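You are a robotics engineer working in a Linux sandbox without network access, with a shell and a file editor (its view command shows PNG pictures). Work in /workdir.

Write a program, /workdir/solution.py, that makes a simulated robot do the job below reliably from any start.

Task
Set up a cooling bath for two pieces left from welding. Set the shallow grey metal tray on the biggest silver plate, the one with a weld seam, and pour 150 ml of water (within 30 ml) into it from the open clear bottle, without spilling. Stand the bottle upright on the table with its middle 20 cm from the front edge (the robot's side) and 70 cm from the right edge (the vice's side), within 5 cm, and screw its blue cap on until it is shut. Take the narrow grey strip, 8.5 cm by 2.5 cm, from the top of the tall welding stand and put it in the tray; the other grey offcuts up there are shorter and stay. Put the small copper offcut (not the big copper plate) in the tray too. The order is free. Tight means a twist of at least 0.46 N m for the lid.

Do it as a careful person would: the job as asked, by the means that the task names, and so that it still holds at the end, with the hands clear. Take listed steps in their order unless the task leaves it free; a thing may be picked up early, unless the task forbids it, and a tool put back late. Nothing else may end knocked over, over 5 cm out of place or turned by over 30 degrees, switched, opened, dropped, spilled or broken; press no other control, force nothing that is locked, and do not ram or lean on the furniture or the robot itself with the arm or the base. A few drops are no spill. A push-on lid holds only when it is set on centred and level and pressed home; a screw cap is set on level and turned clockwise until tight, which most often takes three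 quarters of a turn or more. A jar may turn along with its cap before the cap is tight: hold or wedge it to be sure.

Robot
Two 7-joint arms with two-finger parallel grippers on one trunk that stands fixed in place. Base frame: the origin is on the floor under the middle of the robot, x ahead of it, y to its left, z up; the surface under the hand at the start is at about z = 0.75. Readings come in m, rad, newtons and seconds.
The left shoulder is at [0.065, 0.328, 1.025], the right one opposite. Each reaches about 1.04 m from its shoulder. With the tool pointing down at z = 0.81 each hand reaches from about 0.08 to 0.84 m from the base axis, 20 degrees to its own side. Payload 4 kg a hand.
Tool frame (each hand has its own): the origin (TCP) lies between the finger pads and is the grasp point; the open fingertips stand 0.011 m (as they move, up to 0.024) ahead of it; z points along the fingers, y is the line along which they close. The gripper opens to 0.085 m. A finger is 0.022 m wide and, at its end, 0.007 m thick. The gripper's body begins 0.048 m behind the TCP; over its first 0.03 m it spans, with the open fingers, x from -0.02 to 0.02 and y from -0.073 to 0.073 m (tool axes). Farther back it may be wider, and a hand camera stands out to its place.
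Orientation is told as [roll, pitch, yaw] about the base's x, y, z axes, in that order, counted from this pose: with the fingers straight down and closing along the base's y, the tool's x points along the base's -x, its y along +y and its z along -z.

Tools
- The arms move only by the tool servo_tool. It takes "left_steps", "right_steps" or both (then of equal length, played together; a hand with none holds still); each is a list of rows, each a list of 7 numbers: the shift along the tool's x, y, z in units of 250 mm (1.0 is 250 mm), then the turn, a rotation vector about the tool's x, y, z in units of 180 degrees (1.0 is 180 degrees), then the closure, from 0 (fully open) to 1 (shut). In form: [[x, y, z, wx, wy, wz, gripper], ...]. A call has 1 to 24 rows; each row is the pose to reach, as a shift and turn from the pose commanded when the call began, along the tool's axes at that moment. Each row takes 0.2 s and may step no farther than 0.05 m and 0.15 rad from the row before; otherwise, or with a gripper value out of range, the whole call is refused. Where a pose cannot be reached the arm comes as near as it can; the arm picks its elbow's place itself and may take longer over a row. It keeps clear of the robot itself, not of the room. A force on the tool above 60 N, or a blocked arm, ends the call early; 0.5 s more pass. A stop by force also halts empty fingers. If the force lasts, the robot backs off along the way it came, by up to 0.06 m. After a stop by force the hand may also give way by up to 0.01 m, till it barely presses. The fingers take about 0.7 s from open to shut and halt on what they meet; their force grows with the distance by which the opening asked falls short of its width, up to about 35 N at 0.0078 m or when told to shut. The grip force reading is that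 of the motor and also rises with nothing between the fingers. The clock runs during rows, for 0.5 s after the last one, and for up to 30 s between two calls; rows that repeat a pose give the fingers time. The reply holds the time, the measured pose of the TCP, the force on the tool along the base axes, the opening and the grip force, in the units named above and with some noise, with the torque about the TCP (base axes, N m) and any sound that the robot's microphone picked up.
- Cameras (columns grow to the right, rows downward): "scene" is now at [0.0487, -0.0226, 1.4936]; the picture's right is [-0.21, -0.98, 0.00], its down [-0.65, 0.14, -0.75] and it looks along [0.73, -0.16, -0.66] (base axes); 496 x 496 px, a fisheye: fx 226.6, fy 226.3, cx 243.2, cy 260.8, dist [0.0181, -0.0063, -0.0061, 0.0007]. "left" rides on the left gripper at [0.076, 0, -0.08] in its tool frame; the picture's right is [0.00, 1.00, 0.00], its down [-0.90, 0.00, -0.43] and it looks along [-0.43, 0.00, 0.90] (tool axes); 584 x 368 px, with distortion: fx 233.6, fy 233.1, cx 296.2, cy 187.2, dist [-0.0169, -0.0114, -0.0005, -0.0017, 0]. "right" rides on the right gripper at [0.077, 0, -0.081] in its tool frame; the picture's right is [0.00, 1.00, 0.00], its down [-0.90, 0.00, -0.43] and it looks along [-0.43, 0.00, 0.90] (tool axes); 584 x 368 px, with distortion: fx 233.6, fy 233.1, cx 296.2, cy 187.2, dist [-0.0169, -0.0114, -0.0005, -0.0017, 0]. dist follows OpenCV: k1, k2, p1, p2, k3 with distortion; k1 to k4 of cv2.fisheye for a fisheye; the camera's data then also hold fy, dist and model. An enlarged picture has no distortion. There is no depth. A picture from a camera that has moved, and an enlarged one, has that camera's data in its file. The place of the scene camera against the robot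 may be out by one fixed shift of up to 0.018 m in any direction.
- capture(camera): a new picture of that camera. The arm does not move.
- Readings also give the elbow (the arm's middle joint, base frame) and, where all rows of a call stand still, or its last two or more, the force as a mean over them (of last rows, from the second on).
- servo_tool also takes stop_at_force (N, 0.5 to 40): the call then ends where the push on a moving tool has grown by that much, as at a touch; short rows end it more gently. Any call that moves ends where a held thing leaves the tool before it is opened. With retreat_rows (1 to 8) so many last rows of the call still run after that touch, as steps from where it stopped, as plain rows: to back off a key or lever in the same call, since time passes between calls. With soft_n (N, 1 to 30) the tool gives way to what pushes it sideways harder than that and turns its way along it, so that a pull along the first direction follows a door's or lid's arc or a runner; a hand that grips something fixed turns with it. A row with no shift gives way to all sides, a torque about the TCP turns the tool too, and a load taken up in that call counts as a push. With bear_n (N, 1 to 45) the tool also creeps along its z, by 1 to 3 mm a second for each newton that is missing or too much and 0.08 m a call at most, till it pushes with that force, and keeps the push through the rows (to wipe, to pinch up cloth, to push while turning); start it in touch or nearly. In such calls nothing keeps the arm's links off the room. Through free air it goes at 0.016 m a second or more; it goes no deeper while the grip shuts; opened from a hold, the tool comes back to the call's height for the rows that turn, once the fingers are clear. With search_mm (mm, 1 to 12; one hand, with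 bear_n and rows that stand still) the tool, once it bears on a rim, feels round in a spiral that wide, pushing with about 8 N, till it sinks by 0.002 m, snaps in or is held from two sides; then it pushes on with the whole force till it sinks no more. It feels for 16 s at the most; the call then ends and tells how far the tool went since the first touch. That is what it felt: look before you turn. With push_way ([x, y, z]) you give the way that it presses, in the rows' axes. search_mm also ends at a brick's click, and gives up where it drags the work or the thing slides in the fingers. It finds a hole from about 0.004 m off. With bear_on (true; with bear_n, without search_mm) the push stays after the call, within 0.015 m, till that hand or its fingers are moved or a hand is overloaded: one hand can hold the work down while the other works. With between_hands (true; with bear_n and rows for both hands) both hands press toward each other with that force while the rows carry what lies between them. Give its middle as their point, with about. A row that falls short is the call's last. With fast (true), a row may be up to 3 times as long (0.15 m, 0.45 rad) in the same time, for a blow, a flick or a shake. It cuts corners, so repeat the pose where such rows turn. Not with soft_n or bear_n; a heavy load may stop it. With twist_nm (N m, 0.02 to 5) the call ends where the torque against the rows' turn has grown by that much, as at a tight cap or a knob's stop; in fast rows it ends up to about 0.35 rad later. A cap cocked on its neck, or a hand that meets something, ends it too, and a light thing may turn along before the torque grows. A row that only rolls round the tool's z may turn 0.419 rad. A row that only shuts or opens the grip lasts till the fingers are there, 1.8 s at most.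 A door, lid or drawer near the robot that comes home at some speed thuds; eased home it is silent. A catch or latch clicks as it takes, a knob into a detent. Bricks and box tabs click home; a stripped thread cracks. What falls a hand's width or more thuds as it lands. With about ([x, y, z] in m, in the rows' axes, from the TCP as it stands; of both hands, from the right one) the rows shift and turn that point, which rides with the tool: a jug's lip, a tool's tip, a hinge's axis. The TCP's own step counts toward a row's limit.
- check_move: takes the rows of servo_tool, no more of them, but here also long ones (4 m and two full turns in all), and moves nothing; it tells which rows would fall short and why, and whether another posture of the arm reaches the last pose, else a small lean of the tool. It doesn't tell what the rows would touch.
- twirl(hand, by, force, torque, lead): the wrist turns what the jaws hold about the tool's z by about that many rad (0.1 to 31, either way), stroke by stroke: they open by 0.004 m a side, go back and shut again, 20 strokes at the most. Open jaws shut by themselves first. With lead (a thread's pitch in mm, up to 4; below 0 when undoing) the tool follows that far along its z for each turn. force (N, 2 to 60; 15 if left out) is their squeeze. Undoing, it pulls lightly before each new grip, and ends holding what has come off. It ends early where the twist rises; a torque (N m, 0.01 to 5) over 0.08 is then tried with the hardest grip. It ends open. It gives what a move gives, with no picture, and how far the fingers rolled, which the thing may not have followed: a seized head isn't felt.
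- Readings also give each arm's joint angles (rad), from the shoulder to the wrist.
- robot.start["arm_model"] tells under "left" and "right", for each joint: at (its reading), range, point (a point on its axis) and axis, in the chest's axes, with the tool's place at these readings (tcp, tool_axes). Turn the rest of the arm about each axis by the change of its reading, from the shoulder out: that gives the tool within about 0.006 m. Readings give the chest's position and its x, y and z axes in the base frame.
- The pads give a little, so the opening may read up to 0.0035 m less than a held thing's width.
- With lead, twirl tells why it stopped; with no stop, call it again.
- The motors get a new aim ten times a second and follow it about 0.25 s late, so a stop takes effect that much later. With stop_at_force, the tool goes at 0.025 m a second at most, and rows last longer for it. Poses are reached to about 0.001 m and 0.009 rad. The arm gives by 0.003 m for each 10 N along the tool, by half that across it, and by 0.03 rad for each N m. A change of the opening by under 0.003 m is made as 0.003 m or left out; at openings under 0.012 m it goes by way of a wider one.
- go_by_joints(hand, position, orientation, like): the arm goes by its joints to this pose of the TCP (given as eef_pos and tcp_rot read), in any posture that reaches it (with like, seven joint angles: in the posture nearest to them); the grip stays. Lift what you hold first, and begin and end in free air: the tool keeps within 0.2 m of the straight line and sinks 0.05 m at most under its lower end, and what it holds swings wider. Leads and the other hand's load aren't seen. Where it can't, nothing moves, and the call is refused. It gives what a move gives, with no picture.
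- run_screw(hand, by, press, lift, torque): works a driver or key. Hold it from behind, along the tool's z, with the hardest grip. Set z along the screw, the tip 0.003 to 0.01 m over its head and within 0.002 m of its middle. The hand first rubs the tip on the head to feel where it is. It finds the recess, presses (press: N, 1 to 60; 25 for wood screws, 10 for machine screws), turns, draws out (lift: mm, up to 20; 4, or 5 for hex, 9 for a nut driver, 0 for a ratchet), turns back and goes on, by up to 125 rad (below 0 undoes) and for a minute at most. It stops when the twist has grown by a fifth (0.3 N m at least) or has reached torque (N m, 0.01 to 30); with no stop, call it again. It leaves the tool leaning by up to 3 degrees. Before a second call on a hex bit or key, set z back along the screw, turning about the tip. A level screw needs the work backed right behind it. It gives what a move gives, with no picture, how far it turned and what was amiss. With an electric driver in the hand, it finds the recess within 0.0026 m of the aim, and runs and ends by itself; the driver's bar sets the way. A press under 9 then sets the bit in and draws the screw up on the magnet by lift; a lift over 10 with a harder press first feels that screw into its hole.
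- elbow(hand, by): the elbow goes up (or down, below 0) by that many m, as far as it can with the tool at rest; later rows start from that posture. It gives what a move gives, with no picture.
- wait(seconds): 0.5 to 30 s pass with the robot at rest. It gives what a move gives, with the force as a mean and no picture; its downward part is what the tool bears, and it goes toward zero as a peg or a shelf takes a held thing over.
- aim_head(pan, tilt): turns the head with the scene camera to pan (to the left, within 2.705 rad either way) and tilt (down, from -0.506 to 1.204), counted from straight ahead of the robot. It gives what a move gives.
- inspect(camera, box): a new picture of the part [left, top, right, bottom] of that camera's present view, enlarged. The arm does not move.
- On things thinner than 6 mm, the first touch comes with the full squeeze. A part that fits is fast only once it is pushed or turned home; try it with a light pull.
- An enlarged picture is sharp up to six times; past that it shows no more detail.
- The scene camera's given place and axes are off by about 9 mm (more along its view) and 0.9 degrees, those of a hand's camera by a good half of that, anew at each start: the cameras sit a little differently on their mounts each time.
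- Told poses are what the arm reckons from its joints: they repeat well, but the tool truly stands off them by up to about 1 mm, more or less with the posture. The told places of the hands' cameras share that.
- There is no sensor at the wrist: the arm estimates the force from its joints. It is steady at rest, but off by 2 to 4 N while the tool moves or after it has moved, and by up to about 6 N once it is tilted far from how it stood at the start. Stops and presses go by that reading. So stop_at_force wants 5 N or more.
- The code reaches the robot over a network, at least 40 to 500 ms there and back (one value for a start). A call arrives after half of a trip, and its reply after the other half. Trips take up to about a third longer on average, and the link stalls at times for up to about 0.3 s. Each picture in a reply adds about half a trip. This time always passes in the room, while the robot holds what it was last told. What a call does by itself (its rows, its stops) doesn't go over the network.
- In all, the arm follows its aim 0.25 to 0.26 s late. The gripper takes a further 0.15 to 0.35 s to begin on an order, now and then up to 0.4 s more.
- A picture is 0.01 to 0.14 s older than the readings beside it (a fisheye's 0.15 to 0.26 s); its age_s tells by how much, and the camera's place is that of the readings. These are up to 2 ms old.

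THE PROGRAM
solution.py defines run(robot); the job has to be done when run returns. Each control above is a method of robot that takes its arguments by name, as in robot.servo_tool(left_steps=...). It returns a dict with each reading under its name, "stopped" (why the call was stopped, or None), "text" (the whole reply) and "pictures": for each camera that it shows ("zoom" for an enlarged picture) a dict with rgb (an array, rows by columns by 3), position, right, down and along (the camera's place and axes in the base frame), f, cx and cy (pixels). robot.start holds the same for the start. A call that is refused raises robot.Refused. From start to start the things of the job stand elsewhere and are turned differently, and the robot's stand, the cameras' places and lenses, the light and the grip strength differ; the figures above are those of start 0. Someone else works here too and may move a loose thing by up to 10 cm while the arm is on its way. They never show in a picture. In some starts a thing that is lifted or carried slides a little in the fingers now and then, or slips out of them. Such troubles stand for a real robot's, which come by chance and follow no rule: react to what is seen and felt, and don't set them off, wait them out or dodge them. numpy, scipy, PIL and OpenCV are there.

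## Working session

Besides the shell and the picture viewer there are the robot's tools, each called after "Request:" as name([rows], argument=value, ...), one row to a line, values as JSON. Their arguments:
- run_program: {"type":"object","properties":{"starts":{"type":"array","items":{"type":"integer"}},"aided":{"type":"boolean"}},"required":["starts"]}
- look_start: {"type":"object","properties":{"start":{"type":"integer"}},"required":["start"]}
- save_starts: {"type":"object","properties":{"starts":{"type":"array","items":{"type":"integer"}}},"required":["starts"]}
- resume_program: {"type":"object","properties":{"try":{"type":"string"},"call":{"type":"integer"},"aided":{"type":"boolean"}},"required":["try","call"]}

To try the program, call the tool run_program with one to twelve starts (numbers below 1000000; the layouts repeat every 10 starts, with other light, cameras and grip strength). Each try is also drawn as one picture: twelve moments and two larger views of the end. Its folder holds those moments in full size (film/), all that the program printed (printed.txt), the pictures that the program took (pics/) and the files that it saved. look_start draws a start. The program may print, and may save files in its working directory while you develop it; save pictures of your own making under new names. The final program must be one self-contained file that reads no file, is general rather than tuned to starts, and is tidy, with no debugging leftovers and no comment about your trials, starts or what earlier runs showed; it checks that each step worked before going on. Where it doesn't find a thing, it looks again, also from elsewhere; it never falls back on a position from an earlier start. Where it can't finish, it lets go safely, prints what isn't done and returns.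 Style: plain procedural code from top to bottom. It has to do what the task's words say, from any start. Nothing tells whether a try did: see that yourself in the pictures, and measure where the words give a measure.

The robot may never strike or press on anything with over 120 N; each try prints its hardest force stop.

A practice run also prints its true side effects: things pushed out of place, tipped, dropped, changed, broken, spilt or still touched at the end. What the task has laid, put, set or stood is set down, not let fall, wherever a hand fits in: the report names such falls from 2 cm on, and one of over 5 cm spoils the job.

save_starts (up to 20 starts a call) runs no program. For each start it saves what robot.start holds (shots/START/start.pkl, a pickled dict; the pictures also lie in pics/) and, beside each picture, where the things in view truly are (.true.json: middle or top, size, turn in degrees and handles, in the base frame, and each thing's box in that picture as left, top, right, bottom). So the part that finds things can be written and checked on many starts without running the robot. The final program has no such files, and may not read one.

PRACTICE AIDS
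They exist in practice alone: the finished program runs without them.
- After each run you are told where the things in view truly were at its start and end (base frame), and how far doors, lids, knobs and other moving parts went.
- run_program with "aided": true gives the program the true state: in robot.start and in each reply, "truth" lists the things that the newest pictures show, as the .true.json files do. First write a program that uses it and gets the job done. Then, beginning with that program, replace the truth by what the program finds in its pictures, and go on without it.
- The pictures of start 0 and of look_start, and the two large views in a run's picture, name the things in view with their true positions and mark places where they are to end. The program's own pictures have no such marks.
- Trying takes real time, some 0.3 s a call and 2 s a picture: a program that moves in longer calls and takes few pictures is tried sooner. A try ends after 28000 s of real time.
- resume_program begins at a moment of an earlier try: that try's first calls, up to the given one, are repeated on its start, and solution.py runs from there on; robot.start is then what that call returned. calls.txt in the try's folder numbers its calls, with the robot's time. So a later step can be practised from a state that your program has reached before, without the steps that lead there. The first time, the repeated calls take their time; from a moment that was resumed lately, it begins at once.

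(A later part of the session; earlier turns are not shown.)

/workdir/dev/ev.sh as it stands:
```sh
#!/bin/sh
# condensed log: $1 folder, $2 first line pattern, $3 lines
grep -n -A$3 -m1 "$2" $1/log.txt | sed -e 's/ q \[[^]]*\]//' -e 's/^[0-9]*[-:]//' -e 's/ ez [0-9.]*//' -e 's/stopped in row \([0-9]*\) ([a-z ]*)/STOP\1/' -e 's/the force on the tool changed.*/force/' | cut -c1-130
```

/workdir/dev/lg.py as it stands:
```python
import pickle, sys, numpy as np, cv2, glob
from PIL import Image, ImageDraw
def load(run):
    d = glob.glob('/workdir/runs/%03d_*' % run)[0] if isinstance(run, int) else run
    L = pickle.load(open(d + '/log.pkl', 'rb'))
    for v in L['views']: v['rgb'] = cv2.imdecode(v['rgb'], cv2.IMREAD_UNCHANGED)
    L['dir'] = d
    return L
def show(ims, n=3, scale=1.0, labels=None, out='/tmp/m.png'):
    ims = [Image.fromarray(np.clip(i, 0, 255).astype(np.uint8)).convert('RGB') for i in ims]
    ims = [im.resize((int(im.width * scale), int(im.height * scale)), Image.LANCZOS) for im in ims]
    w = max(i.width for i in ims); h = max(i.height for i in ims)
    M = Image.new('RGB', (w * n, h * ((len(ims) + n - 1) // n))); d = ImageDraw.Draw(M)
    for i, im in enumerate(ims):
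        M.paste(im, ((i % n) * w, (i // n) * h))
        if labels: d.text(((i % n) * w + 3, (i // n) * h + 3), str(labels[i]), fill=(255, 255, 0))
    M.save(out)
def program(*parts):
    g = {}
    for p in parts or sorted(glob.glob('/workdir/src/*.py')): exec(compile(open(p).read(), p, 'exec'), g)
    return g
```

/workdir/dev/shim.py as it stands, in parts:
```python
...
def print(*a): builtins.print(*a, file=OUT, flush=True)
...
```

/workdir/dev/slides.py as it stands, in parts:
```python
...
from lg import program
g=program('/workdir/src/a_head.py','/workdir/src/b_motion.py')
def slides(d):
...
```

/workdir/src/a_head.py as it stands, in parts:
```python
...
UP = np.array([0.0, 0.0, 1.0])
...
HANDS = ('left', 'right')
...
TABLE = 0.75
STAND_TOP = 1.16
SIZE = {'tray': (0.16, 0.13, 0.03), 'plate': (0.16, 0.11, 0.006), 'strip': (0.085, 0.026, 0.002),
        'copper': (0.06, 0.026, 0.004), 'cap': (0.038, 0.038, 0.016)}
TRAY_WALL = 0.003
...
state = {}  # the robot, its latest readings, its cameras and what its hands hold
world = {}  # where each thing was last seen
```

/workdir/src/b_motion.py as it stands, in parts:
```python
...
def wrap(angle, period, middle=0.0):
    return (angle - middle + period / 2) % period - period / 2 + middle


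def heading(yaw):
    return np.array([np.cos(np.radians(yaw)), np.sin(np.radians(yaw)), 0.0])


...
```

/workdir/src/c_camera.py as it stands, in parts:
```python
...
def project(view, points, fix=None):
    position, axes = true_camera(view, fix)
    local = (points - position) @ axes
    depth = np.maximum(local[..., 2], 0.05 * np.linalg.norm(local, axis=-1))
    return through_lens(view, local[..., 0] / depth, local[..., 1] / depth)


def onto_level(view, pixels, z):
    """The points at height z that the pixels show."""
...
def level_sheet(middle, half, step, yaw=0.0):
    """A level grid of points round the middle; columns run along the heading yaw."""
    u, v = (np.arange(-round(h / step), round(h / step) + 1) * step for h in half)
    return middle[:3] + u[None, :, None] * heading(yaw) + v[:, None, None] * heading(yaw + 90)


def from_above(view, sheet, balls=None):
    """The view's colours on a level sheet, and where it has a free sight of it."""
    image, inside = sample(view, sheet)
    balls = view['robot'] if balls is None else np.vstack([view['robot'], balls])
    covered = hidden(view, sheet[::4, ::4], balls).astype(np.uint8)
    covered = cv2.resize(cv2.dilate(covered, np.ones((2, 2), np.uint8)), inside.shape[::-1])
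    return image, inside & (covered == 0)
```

```bash
cd /workdir; grep -A14 ">> take_bottle" runs/010_start18/log.txt | cut -c1-260; grep -A12 ">> take_bottle" runs/010_start14/log.txt | cut -c1-200 | tail -8; python - <<'E'
import pickle
s=pickle.load(open('/workdir/shots/2/start.pkl','rb'))
print([j['range'] for j in s['arm_model']['left']['joints']] if 'joints' in s['arm_model']['left'] else s['arm_model']['left'])
E
dev/ev.sh runs/010_start18 ">> fetch_piece \['copper" 16; cat dev/kin.py
```

```text
>> take_bottle []
131 250.4 servo r 18 [0.3811, -0.5003, 1.1011] [0.4 0. ] w 0.02 Fz -0.7 q [-0.8, 0.1, -0.4, 1.5, 0.1, 1.5, 0.4] ez 1.442  
132 252.3 servo l 1 [0.3602, 0.3988, 1.1406] [-0.3  0.3] w 0.0852 Fz 1.4 q [-2.0, -0.0, -1.7, 1.6, -0.0, 1.6, 0.3] ez 1.445  
133 255.4 servo l 11 [0.42, -0.0201, 1.0994] [-43.8  -0.2] w 0.0852 Fz 0.8 q [-2.0, -0.6, -2.2, 1.1, -0.5, 1.7, 0.4] ez 1.371  
134 260.4 servo l 12 [0.5008, -0.0992, 1.081] [-44.3  81. ] w 0.0852 Fz 1.8 q [-1.7, -0.6, -2.1, 2.2, -2.8, 1.0, 2.5] ez 1.3659  
135 262.8 servo l 7 [0.4197, -0.1209, 1.0795] [-89.6  81.1] w 0.0852 Fz 2.7 q [-2.2, -0.7, -2.2, 2.0, -1.9, 1.8, 2.4] ez 1.3431  
137 266.9 servo l 9 [0.2891, 0.0155, 0.9767] [-105.4   80.9] w 0.0852 Fz 4.3 q [-3.1, -0.7, -3.0, 2.3, -1.3, 1.5, 3.1] ez 1.337  
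138 268.0 servo l 2 [0.2892, 0.0149, 0.9729] [-105.6   80.5] w 0.0852 Fz 3.7 q [-3.1, -0.7, -3.0, 2.3, -1.3, 1.5, 3.1] ez 1.3361  
139 269.2 servo l 2 [0.2902, 0.0149, 0.971] [-105.6   80.5] w 0.0852 Fz 3.9 q [-3.1, -0.7, -3.0, 2.3, -1.3, 1.5, 3.1] ez 1.3338  
Traceback (most recent call last):
  File "solution.py", line 1171, in run
    try: _run(robot)
         ~~~~^^^^^^^
  File "solution.py", line 1086, in run
    take_bottle()
122 213.4 servo l 7 [0.4203, -0.1195, 1.0796] [-90.   80.8] w 0.0853 Fz -0.6 q [-0.0, 0.6, -0.6, 2.0, 1.4, -0.9, -0.5] ez 1.3709  
124 216.4 servo l 9 [0.2646, 0.0109, 0.9149] [-105.1   81.4] w 0.0853 Fz -1.6 q [-0.2, 1.0, -0.4, 2.4, 1.8, -1.0, 0.1] ez 1.246  
127 218.6 servo l 4 [0.2591, -0.0126, 0.8444] [-105.2   80.9] w 0.0853 Fz -2.2 q [-0.2, 1.2, -0.4, 2.3, 1.7, -1.0, 0.3] ez 1.1621  
129 220.3 servo l 3 [0.2545, -0.0327, 0.8457] [-104.7   80.8] w 0.0853 Fz -3.4 q [-0.1, 1.3, -0.4, 2.3, 1.6, -0.9, 0.4] ez 1.1571  
130 223.0 servo l 10 [0.2432, -0.0714, 0.8448] [-105.3   80.8] w 0.0853 Fz -0.7 q [-0.0, 1.3, -0.5, 2.3, 1.4, -0.9, 0.4] ez 1.148  
131 224.8 servo l 1 [0.2432, -0.0711, 0.845] [-105.3   80.9] w 0.0784 Fz -0.3 q [-0.0, 1.3, -0.5, 2.3, 1.4, -0.9, 0.4] ez 1.148  
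>> pour []
   truth 227.4 bottle [0.243, -0.074, 0.871] 27.0 0
{'at': [1.82055, -0.48346, 1.22103, 1.62054, 0.4564, 1.68459, 2.5597], 'range': [[-3.05433, 3.05433], [-2.19911, 2.19911], [-3.05433, 3.05433], [0.03491, 2.53073], [-3.05433, 3.05433], [-2.04204, 2.04204], [-3.05433, 3.05433]], 'point': [[0.06, 0.33, -0.1284], [0.0652, 0.3287, 0.0], [0.0956, 0.4219, 0.1863], [0.1163, 0.512, 0.3753], [0.2856, 0.3932, 0.4021], [0.3733, 0.335, 0.4143], [0.3735, 0.3349, 0.2468]], 'axis': [[0.0, 0.0, -1.0], [0.969, -0.2472, 0.0], [0.1149, 0.4505, 0.8854], [0.5377, 0.7212, -0.4368], [0.8286, -0.5479, 0.1152], [0.5515, 0.8342, 0.0011], [0.002, 0.0001, -1.0]], 'slides': [False, False, False, False, False, False, False], 'tcp': [0.3738, 0.3349, 0.1048], 'tool_axes': [[-1.0, 0.0023, -0.002], [0.0023, 1.0, 0.0001], [0.002, 0.0001, -1.0]]}
>> fetch_piece ['copper']
57 116.1 servo l 12 [0.3601, 0.3999, 1.1399] [0.1 0.1] w 0.0364 Fz 0.3  
58 118.0 servo r 1 [0.3813, -0.4995, 1.0986] [ 0.2 -0.1] w 0.038 Fz -0.1  
59 123.7 servo r 24 [0.2398, -0.1834, 0.8516] [127.9  30.1] w 0.038 Fz 1.3  
62 126.5 servo r 2 [0.2299, -0.1688, 0.8119] [128.1  29.9] w 0.038 Fz 1.4  
   truth 129.0 copper [0.259, -0.224, 0.752] -145.0 0
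63 129.0 servo r 7 [0.2284, -0.1677, 0.7813] [128.1  29.9] w 0.038 Fz 1.0  
64 131.2 servo r 6 [0.2285, -0.1677, 0.7753] [127.7  30.2] w 0.038 Fz 1.6 STOP6: force
65 133.0 servo r 1 [0.2286, -0.1688, 0.7753] [127.6  30.2] w 0.038 Fz 1.1  
66 134.8 servo r 1 [0.2294, -0.1686, 0.7762] [127.6  30.1] w 0.0 Fz 4.5  
67 136.6 servo r 1 [0.2282, -0.1688, 0.7753] [127.6  30.1] w 0.038 Fz 1.4  
68 138.5 servo r 5 [0.2414, -0.1839, 0.8525] [128.   29.9] w 0.038 Fz 0.7  
71 140.8 servo r 1 [0.2412, -0.1838, 0.8521] [128.  30.] w 0.038 Fz 0.5  
72 141.9 servo r 1 [0.2491, -0.1955, 0.8515] [128.   30.1] w 0.038 Fz 0.5  
77 150.4 servo r 24 [0.3816, -0.4986, 1.1005] [0.1 0.2] w 0.038 Fz -0.7  
78 151.6 servo l 1 [0.36, 0.3995, 1.1397] [0.1 0.2] w 0.0364 Fz 1.4  
79 156.7 servo l 21 [0.2392, -0.1964, 0.8495] [-55.   0.] w 0.0364 Fz 0.9  
import numpy as np
from scipy.spatial.transform import Rotation as Rot
ARM = {}
def spin(axis, a):
    x, y, z = axis
    K = np.array([[0, -z, y], [z, 0, -x], [-y, x, 0]])
    return np.eye(3) + np.sin(a) * K + (1 - np.cos(a)) * K @ K
def load_arms(start):
    chest = np.array(start['chest position'])
    for hand in ('left', 'right'):
        m = start['arm_model'][hand]
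        ax = np.array(m['axis']); ax /= np.linalg.norm(ax, axis=1)[:, None]
        ARM[hand] = dict(at=np.array(m['at']), lim=np.array(m['range']), pt=np.array(m['point']) + chest, ax=ax,
                         tcp=np.array(m['tcp']) + chest, R=Rot.from_matrix(np.array(m['tool_axes']).T).as_matrix())
def fk(hand, q):
    m = ARM[hand]
    R, t = np.eye(3), np.zeros(3)
    pts, axes = [], []
    for i in range(7):
        p, a = R @ m['pt'][i] + t, R @ m['ax'][i]
        pts.append(p); axes.append(a)
        Q = spin(a, q[i] - m['at'][i])
        R, t = Q @ R, Q @ (t - p) + p
    return R @ m['tcp'] + t, R @ m['R'], np.array(pts), np.array(axes)
def ik(hand, p, R, q0, rest=None, n=60):
    q = np.array(q0, float); lim = ARM[hand]['lim']
    for k in range(n):
        p1, R1, pts, axes = fk(hand, q)
        e = np.r_[p - p1, 0.3 * Rot.from_matrix(R @ R1.T).as_rotvec()]
        J = np.vstack([np.cross(axes, p1 - pts).T, 0.3 * axes.T])
        Ji = J.T @ np.linalg.inv(J @ J.T + 1e-4 * np.eye(6))
        dq = Ji @ e
        if rest is not None and k < n - 10:
            dq += (np.eye(7) - Ji @ J) @ (0.3 * np.array([0, 0, 1, 0, 0, 0, 0]) * (rest - q))
        q = np.clip(q + dq * min(1, 0.4 / (np.abs(dq).max() + 1e-9)), lim[:, 0] + 0.02, lim[:, 1] - 0.02)
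        if np.abs(dq).max() < 1e-4: break
    return q, np.linalg.norm(e)
```

```bash
cd /workdir; for s in 11 12 13 14 15 16 17 19; do echo -n "$s "; grep -A8 ">> take_bottle" runs/010_start$s/log.txt | grep -E "0.42[0-9]*, -0.1[12]|0.41[89][0-9]*, -0.1[12]" | sed 's/.* q //' | tr '\n' ' '; echo -n " pour: "; grep -B1 "wait" runs/010_start$s/log.txt | grep "servo l" | sed -n '4p;8p' | sed 's/.* q //' | tr '\n' ' '; echo; done; for s in 11 12 13 14 15 16 17 19; do grep "truth.*bottle" runs/010_start$s/log.txt | awk '$NF>80{print $(NF)}' | tr '\n' ' '; grep -h "heard" runs/010_start$s/log.txt | sed 's/.*heard/heard/' | cut -c1-60| tr '\n' ' '; echo; done; python - <<'E'
import sys; sys.path.insert(0,'dev')
from lg import *
import glob
ims=[];lab=[]
for d in sorted(glob.glob('runs/010*')):
    L=load(d)
    lv=[f for f in L['finds'] if f['name']=='level']
    if lv:
        for f in (lv[0],lv[2]):
            ims.append(L['views'][f['views'][1]]['rgb'][:,120:470]); lab.append('%s g%.3f'%(d[-2:],f['grip']))
show(ims,6,0.65,lab)
E
```

```text
11 [0.2, 0.5, -0.2, 2.0, 1.4, -1.1, -0.6] ez 1.385    pour: [0.3, 1.4, -0.5, 1.3, 1.4, -1.0, -1.8] ez 1.109   [0.3, 1.4, -0.5, 1.3, 1.4, -1.0, -1.9] ez 1.102   
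12 [-0.0, 0.6, -0.5, 2.0, 1.4, -1.0, -0.5] ez 1.374    pour: [-0.1, 1.7, -1.1, 1.8, 1.2, -0.4, -1.0] ez 0.9751   [-0.1, 1.7, -1.2, 1.8, 1.3, -0.4, -1.0] ez 0.963   
13 [0.5, 0.5, 0.1, 2.0, 1.3, -1.3, -0.6] ez 1.3889    pour: [0.4, 1.3, -0.2, 1.4, 1.3, -1.2, -1.8] ez 1.1449   [0.4, 1.3, -0.2, 1.4, 1.3, -1.2, -1.9] ez 1.1379   
14 [-0.0, 0.6, -0.6, 2.0, 1.4, -0.9, -0.5] ez 1.3709    pour: [0.0, 1.4, -0.7, 1.4, 1.6, -0.8, -1.8] ez 1.088   [0.0, 1.4, -0.7, 1.4, 1.6, -0.8, -1.8] ez 1.083   
15 [0.3, 0.5, -0.1, 2.0, 1.3, -1.2, -0.6] ez 1.3858    pour: [0.2, 1.3, -0.4, 1.6, 1.3, -1.1, -1.7] ez 1.1351   [0.2, 1.3, -0.4, 1.6, 1.3, -1.1, -1.7] ez 1.1311   
16 [0.1, 0.6, -0.4, 2.0, 1.4, -1.0, -0.5] ez 1.3801    pour: [0.0, 1.4, -0.6, 1.6, 1.5, -1.0, -1.6] ez 1.1179   [0.0, 1.4, -0.6, 1.6, 1.5, -0.9, -1.7] ez 1.1119   
17 [0.5, 0.5, 0.2, 2.0, 1.3, -1.3, -0.6] ez 1.3862    pour: [0.3, 1.2, -0.2, 1.8, 1.2, -1.3, -1.6] ez 1.1649   [0.3, 1.2, -0.3, 1.8, 1.2, -1.3, -1.6] ez 1.16   
19 [-0.0, 0.6, -0.6, 2.0, 1.4, -0.9, -0.5] ez 1.3731    pour: [0.1, 1.5, -0.8, 1.5, 1.6, -0.7, -1.7] ez 1.07   [0.1, 1.5, -0.8, 1.5, 1.6, -0.7, -1.7] ez 1.0628   
83 87 83 90 
83 86 83 90 heard: thud'] heard: thud', 'fingers rolled: 2.74', 'strokes: 5'] 
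83 86 83 90 heard: thud', 'fingers rolled: 1.047', 'strokes: 1'] 
83 87 83 90 
83 87 83 90 
83 87 83 90 
82 86 83 90 
83 86 83 90 
```

View /tmp/m.png

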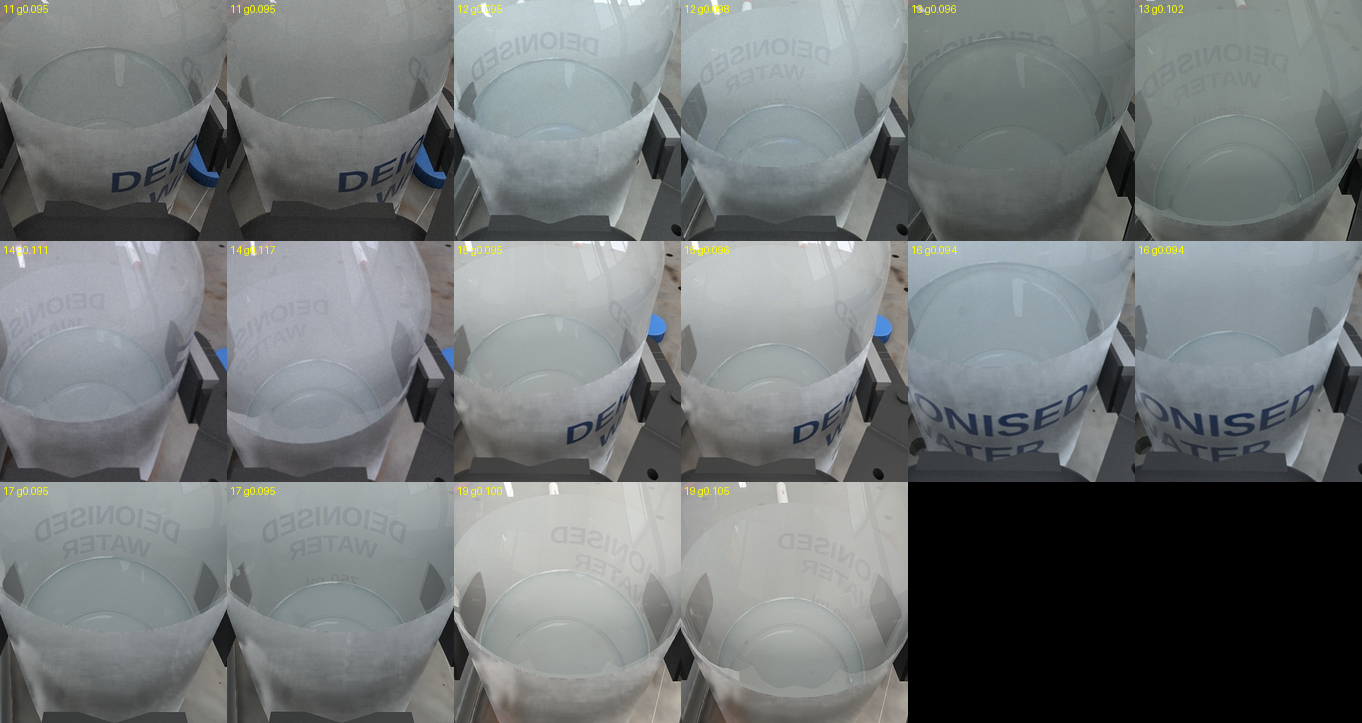

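```bash
cd /workdir; python - <<'E'
import sys; sys.path.insert(0,'dev')
from lg import *
L=load('runs/010_start13')
ids=[0,1,3,4,5,6,7,8,9,10,11,12]
show([cv2.resize(L['views'][i]['rgb'],(584,368)) for i in ids],3,0.8,ids)
print([ (v['camera'],v['rgb'].shape,round(v['f'])) for v in L['views'][:15]])
E
```

```text
[('left', (368, 584, 3), 234), ('right', (368, 584, 3), 234), ('scene', (496, 496, 3), 227), ('left', (368, 584, 3), 234), ('right', (368, 584, 3), 234), ('scene', (496, 496, 3), 628), ('scene', (496, 496, 3), 626), ('left', (368, 584, 3), 234), ('left', (368, 584, 3), 234), ('left', (368, 584, 3), 234), ('right', (368, 584, 3), 234), ('right', (368, 584, 3), 234), ('right', (368, 584, 3), 234), ('left', (372, 584, 3), 406), ('left', (372, 584, 3), 451)]
```

View /tmp/m.png

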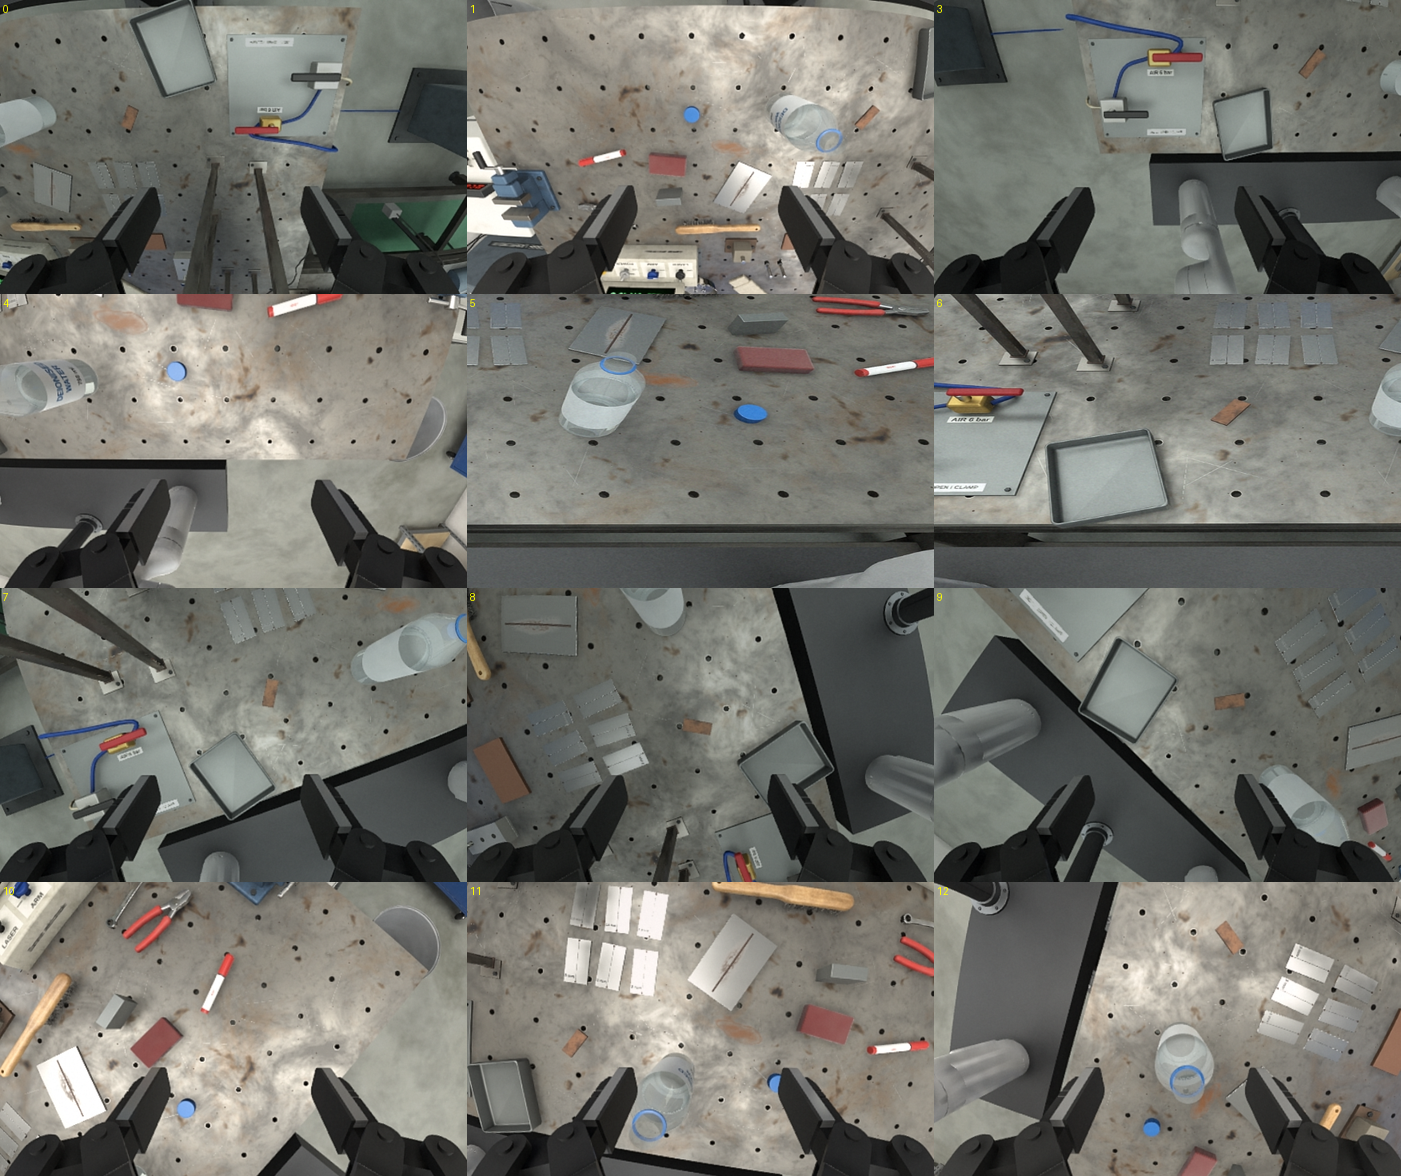

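```bash
cd /workdir; python - <<'E'
s=open('src/a_head.py').read()
s=s.replace("STAND_TOP = 1.16\n","STAND_TOP = 1.16\nHOLE_PITCH = 0.1\n")
open('src/a_head.py','w').write(s)
E
cat > src/d_find.py <<'E'


# ---------------------------------------------------------------- the table and the cameras

def blurred(image, sigma):
    return cv2.GaussianBlur(image, (0, 0), sigma)


def brightness(image):
    return np.log(np.maximum(image.mean(-1), 0) + 8)


def peaks(score, spacing, least):
    """Rows and columns of the local maxima that reach the least score, best first."""
    found = np.argwhere((score == ndimage.maximum_filter(score, spacing)) & (score >= least))
    return found[np.argsort(-score[tuple(found.T)])]


def holes_in(view):
    """The pixels at which the view shows the table's dark round holes."""
    sheet = level_sheet(np.array([0.52, -0.2, TABLE]), (0.4, 0.84), 0.002)
    image, free = from_above(view, sheet)
    grey = blurred(brightness(image), 1.0)
    rim = np.zeros((17, 17), np.uint8)
    cv2.circle(rim, (8, 8), 7, 1)
    depth = cv2.erode(grey, rim) - blurred(grey, 1.5)
    rays = sheet - view['position']
    detail = view['f'] * -rays[..., 2] / np.sum(rays ** 2, axis=-1)
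    usable = cv2.erode((free & (detail > 280)).astype(np.uint8), np.ones((19, 19), np.uint8), borderValue=0)
    middles = []
    for row, column in peaks(depth * usable, 15, 0.3):
        patch = np.s_[row - 7:row + 8, column - 7:column + 8]
        dark = np.clip(np.median(grey[patch]) - grey[patch] - 0.15, 0, 0.3)
        if 20 < dark.sum() / 0.3 < 110:
            middles.append(np.average(sheet[patch], axis=(0, 1), weights=dark))
    return project(view, np.reshape(middles, (-1, 3)))


def grid_phase(points, yaw):
    """Where a square grid of holes with this heading lies among the points, and how well it fits them."""
    waves = np.exp(2j * np.pi / HOLE_PITCH * points @ np.array([heading(yaw), heading(yaw + 90)]).T).mean(0)
    return np.angle(waves) * HOLE_PITCH / (2 * np.pi), np.abs(waves).sum()


def calibrate(views):
    """Corrects the cameras' mounts so that all views agree on the grid of holes. Returns the holes and their heading."""
    cameras, fixes = (*HANDS, 'scene'), state['mount fix']
    pixels = [holes_in(view) for view in views]
    points = [onto_level(view, seen, TABLE) for view, seen in zip(views, pixels)]
    by_hands = np.vstack([p for p, view in zip(points, views) if view['camera'] in HANDS])
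    if len(by_hands) < 40:
        raise RuntimeError('the table is not to be seen')
    yaw = max(np.arange(-15, 15, 0.25), key=lambda angle: grid_phase(by_hands, angle)[1])
    grid = np.r_[grid_phase(by_hands, yaw)[0], yaw]
    spread = np.r_[[0.005] * 3, [0.008] * 3, [0.005] * 3, [0.008] * 3, [0.015] * 3, [0.015] * 3]

    def holes_at(cells, grid):
        return TABLE * UP + (cells * HOLE_PITCH + grid[:2]) @ np.array([heading(grid[2]), heading(grid[2] + 90)])

    def misfit(unknowns):
        fixes.update(zip(cameras, unknowns[:18].reshape(3, 6)))
        errors = [(project(view, holes_at(cells, unknowns[18:])) - seen).ravel() * 400 / view['f']
                  for view, (cells, seen) in zip(views, matches)]
        return np.concatenate([*errors, unknowns[:18] / spread])

    unknowns = np.r_[np.zeros(18), grid]
    for slack in (0.015, 0.005):
        matches = []
        for view, seen in zip(views, pixels):
            found = onto_level(view, seen, TABLE)
            own = grid_phase(found, grid[2])[0] if len(found) else grid[:2]
            shift = wrap(own - grid[:2], HOLE_PITCH) if slack > 0.01 else 0
            cells = (found @ np.array([heading(grid[2]), heading(grid[2] + 90)]).T - grid[:2] - shift) / HOLE_PITCH
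            good = np.linalg.norm(cells - np.round(cells), axis=1) < slack / HOLE_PITCH
            matches.append((np.round(cells[good]), seen[good]))
        unknowns = least_squares(misfit, unknowns, loss='soft_l1', x_scale=np.r_[spread, 0.005, 0.005, 0.5]).x
        state['dbg'] = misfit(unknowns), matches
        grid = unknowns[18:]
    return holes_at(np.vstack([cells for cells, _ in matches]), grid), grid[2]
E
cat > dev/vt.py <<'E'
import sys, glob, time; sys.path.insert(0, '/workdir/dev')
from lg import *
import os
g = program(*['/workdir/src/' + f for f in sorted(os.listdir('/workdir/src')) if f.endswith('.py')])
globals().update({k: v for k, v in g.items() if k not in ('load', 'show', 'run')})
TRUE = {'sample tray': 'tray', 'welded sample plate': 'plate', 'water bottle': 'bottle', 'run-off strip': 'strip', 'copper offcut': 'copper', 'lid': 'cap', 'welding table': 'table'}
def spot_of(t):
    n = TRUE[t['name']]; yaw = t['yaw'] + (90 if t['size'][1] > t['size'][0] else 0)
    if n == 'table': return np.array([t['centre'][0] - 1.493 / 2, t['centre'][1] - 1.547 / 2, 0.75, 0.0])
    return np.array([*t['centre'][:2], t['centre'][2] - t['size'][2] / 2, yaw], float)
def runs(*pats):
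    return [d for p in (pats or ['*']) for d in sorted(glob.glob('/workdir/runs/' + p)) if os.path.exists(d + '/log.pkl')]
def setup(d, fresh=False):
    L = load(d); world.clear(); state['mount fix'] = {c: np.zeros(6) for c in ('left', 'right', 'scene')}
    f = d + '/fix.pkl'
    if os.path.exists(f) and not fresh: state['mount fix'], L['holes'] = pickle.load(open(f, 'rb'))
    else:
        L['holes'] = calibrate(L['views'][:13]); pickle.dump((state['mount fix'], L['holes']), open(f, 'wb'))
    world['table'] = spot_of(L['views'][0]['truth']['table'])
    return L
E
cat > /tmp/t.py <<'E'
import sys; sys.path.insert(0,'/workdir/dev')
from vt import *
np.set_printoptions(linewidth=200,suppress=True,precision=1)
for d in runs():
    t=time.time(); L=setup(d,True); r,m=state['dbg']; H,yaw=L['holes']
    o=H-world['table'][:3]
    print(d[-11:], '%.1fs'%(time.time()-t), [len(c) for c,_ in m], 'rms %.2f'%np.sqrt(np.mean(r[:-18]**2)), 'yaw %.2f'%yaw, 'first', o.min(0)[:2]*1000, *[np.r_[f[:3]*1000,np.degrees(f[3:])] for f in state['mount fix'].values()])
E
python /tmp/t.py
```

```text
/007_start1 1.9s [0, 2, 0, 0, 0, 20, 21, 2, 5, 2, 0, 7, 8] rms 1.17 yaw -0.05 first [ 58.9 290.1] [-9.9 -3.8  5.7  0.3  0.6  1.5] [-1.3 11.1 25.2  1.4  0.3  0. ] [-0.4 13.3 54.1  0.2 -0.2 -1.3]
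/008_start1 2.3s [0, 1, 0, 1, 0, 21, 21, 2, 5, 2, 0, 9, 8] rms 1.26 yaw -0.37 first [ 56.9 287.8] [-13.7   0.4   5.3   0.9   0.9   2. ] [ 0.3  5.4 27.6  0.4  0.2  0.4] [-1.5 12.7 54.7  0.2 -0.  -1. ]
/009_start0 2.1s [0, 0, 1, 0, 0, 19, 21, 6, 8, 1, 0, 0, 0] rms 0.38 yaw -0.00 first [ 55.4 306.8] [ 3.1 -2.5  6.  -0.2  0.2 -0. ] [-0. -0.  0.  0.  0.  0.] [-8.6 26.2 53.4  0.1 -0.3  0.1]
/009_start2 1.8s [0, 1, 0, 1, 2, 33, 25, 1, 1, 2, 0, 6, 13] rms 1.15 yaw -0.40 first [ 58.3 183.5] [-2.8 16.8  1.   1.8 -0.1  1. ] [ 6.5 15.3 16.3  1.1 -0.7  0.2] [ 9.6 17.9 42.8  0.2  0.5 -0. ]
/009_start3 2.2s [0, 0, 1, 0, 0, 30, 21, 3, 1, 1, 0, 10, 18] rms 0.63 yaw -0.33 first [ 57.9 288.9] [22.2 -9.  -4.6 -0.1 -1.7  0.3] [-5.7  1.5 17.9 -0.3  0.4  0.2] [20.3 17.  57.   0.1  0.3  0. ]
010_start10 2.5s [0, 0, 1, 0, 0, 23, 21, 6, 7, 7, 0, 0, 0] rms 0.50 yaw 0.09 first [ 57.3 305.5] [ 7.3  1.1 26.  -0.3  0.3  0.1] [-0. -0. -0.  0.  0. -0.] [ 3.2 16.6 54.5 -0.3 -0.1 -0.7]
010_start11 2.5s [0, 0, 0, 0, 0, 21, 21, 8, 10, 7, 0, 5, 0] rms 0.55 yaw -0.58 first [ 49.6 301.2] [ 4.2  2.5 14.7  0.1 -0.7 -0.1] [-18.6   4.2  24.5  -0.4  -0.    0. ] [-13.1  13.4  51.1   0.3   0.1   0.4]
010_start12 2.4s [0, 0, 0, 0, 0, 26, 20, 9, 17, 10, 0, 3, 1] rms 1.04 yaw -0.19 first [ 56.1 201.8] [ 7.5 -1.9 13.7  0.3 -0.6  0.2] [-7.3  1.8 -4.1  0.2  0.1  0.1] [-10.3  24.3  44.7  -0.3   0.4   1.3]
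010_start13 2.4s [0, 4, 2, 1, 0, 23, 19, 1, 1, 1, 0, 10, 9] rms 0.99 yaw -0.08 first [ 59.7 293.4] [ 6.8  3.9 -3.1 -0.1  0.2  0.8] [-1.5 23.1 31.4  2.6 -0.4  0.1] [ 8.8 18.4 56.7  0.1 -0.3  0.4]
010_start14 2.4s [0, 0, 1, 1, 0, 28, 26, 1, 0, 0, 1, 0, 12] rms 0.51 yaw -0.13 first [ 57.9 180.3] [13.7 -1.5 -5.7  0.2  0.5  1.6] [-3.4 19.2 15.8  0.2  0.1 -0. ] [27.6 17.8 57.9  0.7  0.6  1.1]
010_start15 2.4s [0, 0, 1, 0, 0, 29, 20, 3, 1, 0, 0, 17, 16] rms 0.82 yaw 0.08 first [ 58.4 292.2] [11.7 -4.9 -6.6  0.  -0.3  0.1] [ 1.9  9.  16.7  0.1  0.3  0. ] [15.7 19.5 43.3  0.1  0.4 -0.1]
010_start16 2.3s [0, 0, 2, 1, 1, 23, 18, 1, 1, 1, 0, 13, 13] rms 1.40 yaw -0.24 first [ 58.3 183.8] [-0.7  5.  -2.7  0.   1.  -0.4] [12.7 11.3 20.2  0.2 -0.4  0.1] [ 7.8 22.8 75.9  0.3  0.3  1.1]
010_start17 2.3s [0, 0, 0, 0, 1, 24, 20, 3, 1, 3, 0, 12, 2] rms 1.24 yaw -0.64 first [ 53.3 290. ] [11.1  4.1  7.5 -0.  -0.9  0.1] [ 0.  27.8 24.2  2.7 -0.1  0. ] [ 1.6 14.5 61.4  0.8  0.3  0.9]
010_start18 2.4s [0, 1, 0, 0, 0, 22, 22, 8, 13, 10, 0, 10, 0] rms 1.76 yaw 0.35 first [ 55.1 204.7] [ 7.7 -3.4 18.1 -0.1 -0.1 -0.3] [-28.5  11.1  21.2   2.1   1.3   0. ] [ 3.8 20.7 57.7 -0.4 -0.1  1. ]
010_start19 2.3s [0, 5, 0, 1, 1, 24, 20, 1, 1, 1, 0, 12, 12] rms 1.25 yaw -0.04 first [ 55.9 188. ] [ 5.2 -1.  -2.   0.3 -0.3  1.7] [-1.1 23.5 19.4  1.7 -0.1 -0.6] [10.8 26.4 42.8  0.   0.2 -1. ]
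```

```bash
cd /workdir; cat > /tmp/t.py <<'E'
import sys; sys.path.insert(0,'/workdir/dev')
from vt import *
np.set_printoptions(linewidth=200,suppress=True,precision=3)
L=load('runs/010_start13'); state['mount fix'] = {c: np.zeros(6) for c in ('left', 'right', 'scene')}
V=L['views'][:13]
sheet = level_sheet(np.array([0.52, -0.2, TABLE]), (0.4, 0.84), 0.002)
S=[];allp=[]
for v in V:
    im,free=from_above(v,sheet); im[~free]=np.nan; S.append(im)
    allp.append(onto_level(v,holes_in(v),TABLE))
M=np.nan_to_num(np.nanmedian(np.array(S),0)).astype(np.uint8).copy()
for v,P in zip(V,allp):
    for p in P: cv2.circle(M,(int((p[0]-.12)/.002),int((p[1]+1.04)/.002)),6,{'left':(255,0,0),'right':(0,255,0),'scene':(0,0,255)}[v['camera']],1)
show([np.rot90(M)[:, ::-1]],1,1.6); print([len(p) for p in allp])
P=np.vstack([p for p,v in zip(allp,V) if v['camera']!='scene'])
for ax in (0,1):
    ps=np.arange(.08,.12,.0002); c=[abs(np.exp(2j*np.pi*P[:,ax]/p).mean()) for p in ps]; print(ps[np.argmax(c)],max(c))
E
python /tmp/t.py 2>&1 | grep -v Warn
```

```text
[12, 24, 2, 5, 21, 23, 19, 17, 16, 13, 28, 26, 17]
0.10700000000000078 0.9478176971916498
0.10700000000000078 0.9479276394687655
```

View /tmp/m.png

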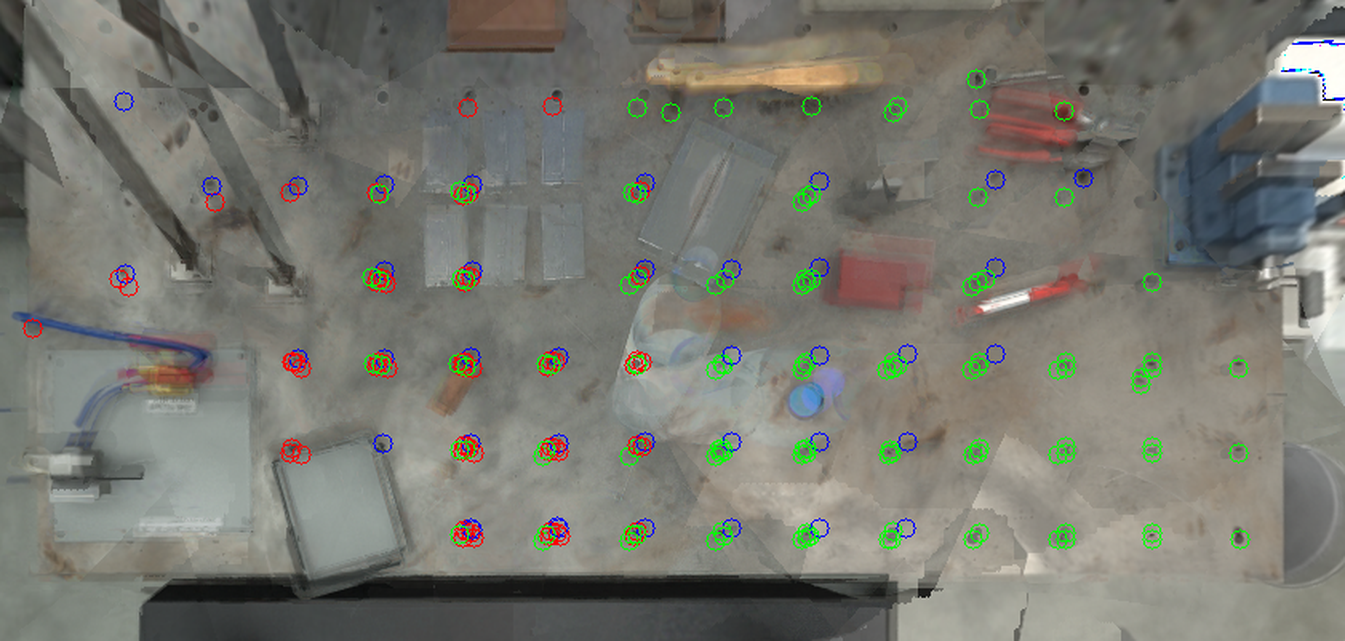

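```bash
cd /workdir; cat > /tmp/t.py <<'E'
import sys; sys.path.insert(0,'/workdir/dev')
from vt import *
np.set_printoptions(linewidth=200,suppress=True,precision=1)
for pitch in (.1060,.1066,.1072):
  g['HOLE_PITCH']=pitch; Z=[];R=[];O=[]
  for d in runs():
    t=time.time(); L=setup(d,True); r,m=state['dbg']; H,yaw=L['holes']
    o=H-world['table'][:3]; Z.append([f[2]*1000 for f in state['mount fix'].values()]); R.append(np.mean(np.abs(r[:-18]))); O.append(o.min(0)[:2]*1000)
    if pitch==.1066: print(d[-11:], '%.1fs'%(time.time()-t), sum(len(c) for c,_ in m), 'rms %.2f'%np.sqrt(np.mean(r[:-18]**2)), 'yaw %.2f'%yaw, 'first', o.min(0)[:2]*1000, *[np.r_[f[:3]*1000,np.degrees(f[3:])] for f in state['mount fix'].values()])
  print(pitch,np.mean(Z,0),'%.4f'%np.mean(R),np.mean(O,0))
E
python /tmp/t.py
```

```text
0.106 [-2.1  1.6  9.2] 0.6244 [50.5 52.9]
/007_start1 1.5s 191 rms 1.22 yaw 0.03 first [51.  49.6] [-2.2 -2.3  0.5 -0.  -0.5 -0.1] [ 3.9  0.1  2.3  0.4 -0.3  0.1] [-12.4   8.1   3.7   0.2  -0.2  -1.4]
/008_start1 1.6s 191 rms 1.19 yaw 0.03 first [51.1 49.6] [-2.2 -4.1  0.4 -0.3 -0.5 -0.2] [ 3.9  0.1  2.2  0.3 -0.3  0.1] [-12.3   8.    3.8   0.2  -0.2  -1.4]
/009_start0 1.7s 205 rms 1.17 yaw -0.02 first [48.3 51.1] [ -0.2  -1.7 -17.6  -0.3   0.1  -0.2] [ 0.2  3.1 -2.6  0.1  0.1 -0.5] [-6.  17.7  5.7  0.1 -0.2  0.1]
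/009_start2 1.5s 208 rms 1.29 yaw 0.12 first [49.9 50.6] [-2.9  2.4 -0.  -0.2 -0.5 -0.4] [ 2.8  0.1 -3.6 -0.3  0.1 -0.4] [-1.5 12.5 -8.   0.3  0.2 -0.5]
/009_start3 1.7s 223 rms 1.16 yaw -0.03 first [49.6 48.5] [ 1.8 -3.3 -4.3  0.2 -0.2  0.2] [-4.6 -3.7 -8.1 -0.3  0.3 -0.1] [ 9.3 11.1  7.4  0.1  0.1 -0.2]
010_start10 1.8s 199 rms 1.35 yaw 0.06 first [50.4 50.4] [ 3.1  2.   3.3 -0.5  0.2  0. ] [4.2 3.4 4.1 0.1 1.  0.2] [ 5.7  7.7  6.7 -0.2 -0.1 -0.7]
010_start11 2.0s 184 rms 1.21 yaw 0.06 first [51.3 48.9] [-0.3  3.4 -9.1 -0.1 -0.6 -1. ] [-5.9 -1.1  3.1  0.  -0.  -0.2] [-7.3  3.9  3.8  0.4 -0.3 -0.1]
010_start12 2.3s 216 rms 1.19 yaw -0.10 first [49.3 48.3] [  3.9  -0.7 -10.9   0.1  -0.6   0.1] [ 2.6  1.5  7.   0.5  0.2 -0.1] [-5.6 15.7 -3.6 -0.3  0.3  1.3]
010_start13 2.0s 216 rms 1.35 yaw 0.02 first [49.4 50.5] [ 4.5  1.1  4.9 -0.2 -0.1  0.4] [-0.5  0.8  4.1 -0.2 -0.4 -0.1] [-3.1 13.   6.8  0.1 -0.4  0.3]
010_start14 2.2s 208 rms 1.15 yaw 0.14 first [49.4 49.5] [ 7.1  1.8 -3.  -0.1  0.3 -0.2] [  1.3   7.2 -11.4   0.    0.2  -0.3] [ 8.1 10.7  9.3  0.7  0.4  0.9]
010_start15 2.5s 208 rms 1.18 yaw 0.08 first [48.8 48.9] [  7.7  -0.8 -10.2   0.1  -0.2  -0.8] [ 2.7  4.2 -9.1  0.1  0.3  0.1] [ 2.9 13.  -6.6  0.1  0.4 -0.1]
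010_start16 2.0s 207 rms 1.36 yaw -0.06 first [49.3 48.8] [ 4.6  7.5 -0.7 -0.3 -0.4 -0.5] [11.1  3.4 -3.2 -0.2  0.  -0.1] [-5.3 16.9 27.8  0.3  0.2  0.9]
010_start17 2.3s 211 rms 1.41 yaw -0.13 first [49.4 48.4] [-1.   1.4  2.1 -0.4 -0.2  0. ] [ 4.6  2.9  3.3 -0.2  0.2 -0.1] [-3.5  8.8 11.8  0.8 -0.   0.5]
010_start18 1.9s 190 rms 1.16 yaw 0.02 first [49.  50.5] [ 3.5 -2.2 -5.2 -0.3 -0.2 -0.1] [-0.7 -2.3  2.9  0.6 -0.3  0.2] [ 5.2 13.1  9.4 -0.4  0.1  1.3]
010_start19 1.8s 203 rms 1.14 yaw -0.10 first [47.6 48.8] [-2.4 -3.6 -1.5 -0.3 -0.1 -0.2] [-1.6  2.2 -0.2 -0.7  0.1 -0.2] [-3.1 21.1 -7.6  0.1  0.2 -0.9]
0.1066 [-3.4 -0.6  4.7] 0.9082 [49.6 49.5]
0.1072 [-4.8 -2.8  0.1] 1.1917 [48.6 46.4]
```

```bash
cd /workdir; cat > /tmp/t.py <<'E'
import sys; sys.path.insert(0,'/workdir/dev')
from vt import *
np.set_printoptions(linewidth=200,suppress=True,precision=1)
for pitch in (.1046,.1050,.1054,.1057):
  g['HOLE_PITCH']=pitch; Z=[];R=[];O=[];E=[]
  for d in runs()[::2]:
    t=time.time(); L=setup(d,True); r,m=state['dbg']; H,yaw=L['holes']
    o=H-world['table'][:3]; Z.append([f[2]*1000 for f in state['mount fix'].values()]); R.append(np.mean(np.abs(r[:-18]))); O.append(o.min(0)[:2]*1000)
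    for v,(c,seen) in zip(L['views'],m):
        if len(c):
            P=onto_level(v,seen,TABLE); Hh=H[:len(c)]; H=H[len(c):]
            E.append(np.c_[Hh[:,:2]-world['table'][:2],(P-Hh)[:,:2]*1000])
  E=np.vstack(E)
  print(pitch,np.mean(Z,0),'%.4f'%np.mean(R),np.mean(O,0))
  print('  x err by row',np.array([np.median(E[abs(E[:,0]-.05-k*pitch)<.03,2]) for k in range(6)]),' y err by col',np.array([np.median(E[abs(E[:,1]-.055-k*pitch)<.03,3]) for k in range(14)]))
E
python /tmp/t.py 2>&1 | grep -v -i warn
```

```text
0.1046 [-1.7  5.4 17.9] 1.1257 [51.3 74.5]
  x err by row [ 0.7  0.  -0.2 -0.4 -0.3 -0.2]  y err by col [-4.2 -3.8 -3.4 -1.8 -1.5 -0.7 -0.2  0.2  1.1  1.8  2.9  1.6  1.8  2.6]
0.105 [-2.1  4.5 14.9] 1.0460 [51.1 58.9]
  x err by row [ 0.8  0.1 -0.1 -0.5 -0.5 -0.5]  y err by col [-3.3 -3.3 -2.8 -1.5 -1.  -0.6 -0.2  0.2  1.   1.5  2.7  3.   1.8  3. ]
0.1054 [-2.4  3.3 12. ] 0.8167 [50.8 56.6]
  x err by row [ 0.8  0.1 -0.2 -0.6 -0.6 -0.6]  y err by col [-2.2 -2.3 -2.  -1.1 -0.7 -0.5 -0.2  0.   0.7  0.8  1.7  2.6  2.2  3.7]
0.1057 [-2.7  2.3  9.8] 0.6583 [50.5 54.8]
  x err by row [ 1.   0.1 -0.3 -0.7 -0.7 -0.8]  y err by col [-1.2 -1.5 -1.4 -0.6 -0.3 -0.2 -0.1 -0.   0.4  0.3  1.   1.5  1.7  2.9]
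```

```bash
cd /workdir; sed -i 's/for pitch in (.1046,.1050,.1054,.1057)/for pitch in (.1059,.1060,.1061,.1062)/; s/runs()\[::2\]/runs()/' /tmp/t.py; python /tmp/t.py 2>&1 | grep -v -i warn
```

```text
0.1059 [-1.9  1.9  9.9] 0.6173 [50.6 53.6]
  x err by row [ 1.   0.2 -0.3 -0.8 -1.  -1.3]  y err by col [-0.6 -0.9 -0.8 -0.2 -0.1 -0.1 -0.1 -0.   0.1  0.   0.6  0.7  1.3  1.7]
0.106 [-2.1  1.6  9.2] 0.6244 [50.5 52.9]
  x err by row [ 1.   0.2 -0.3 -0.8 -1.1 -1.3]  y err by col [-0.3 -0.6 -0.5 -0.1 -0.   0.  -0.1 -0.  -0.1 -0.1  0.3  0.4  1.3  1.2]
0.1061 [-2.3  1.3  8.5] 0.6482 [50.4 52.3]
  x err by row [ 1.   0.2 -0.3 -0.8 -1.2 -1.3]  y err by col [-0.1 -0.4 -0.3  0.1  0.   0.1 -0.1 -0.1 -0.1 -0.2  0.2  0.2  1.3  0.6]
0.1062 [-2.5  0.9  7.7] 0.6884 [50.2 51.7]
  x err by row [ 1.   0.2 -0.3 -0.9 -1.3 -1.2]  y err by col [ 0.2 -0.1 -0.1  0.3  0.2  0.1 -0.1 -0.1 -0.2 -0.3  0.   0.   1.3 -0. ]
```

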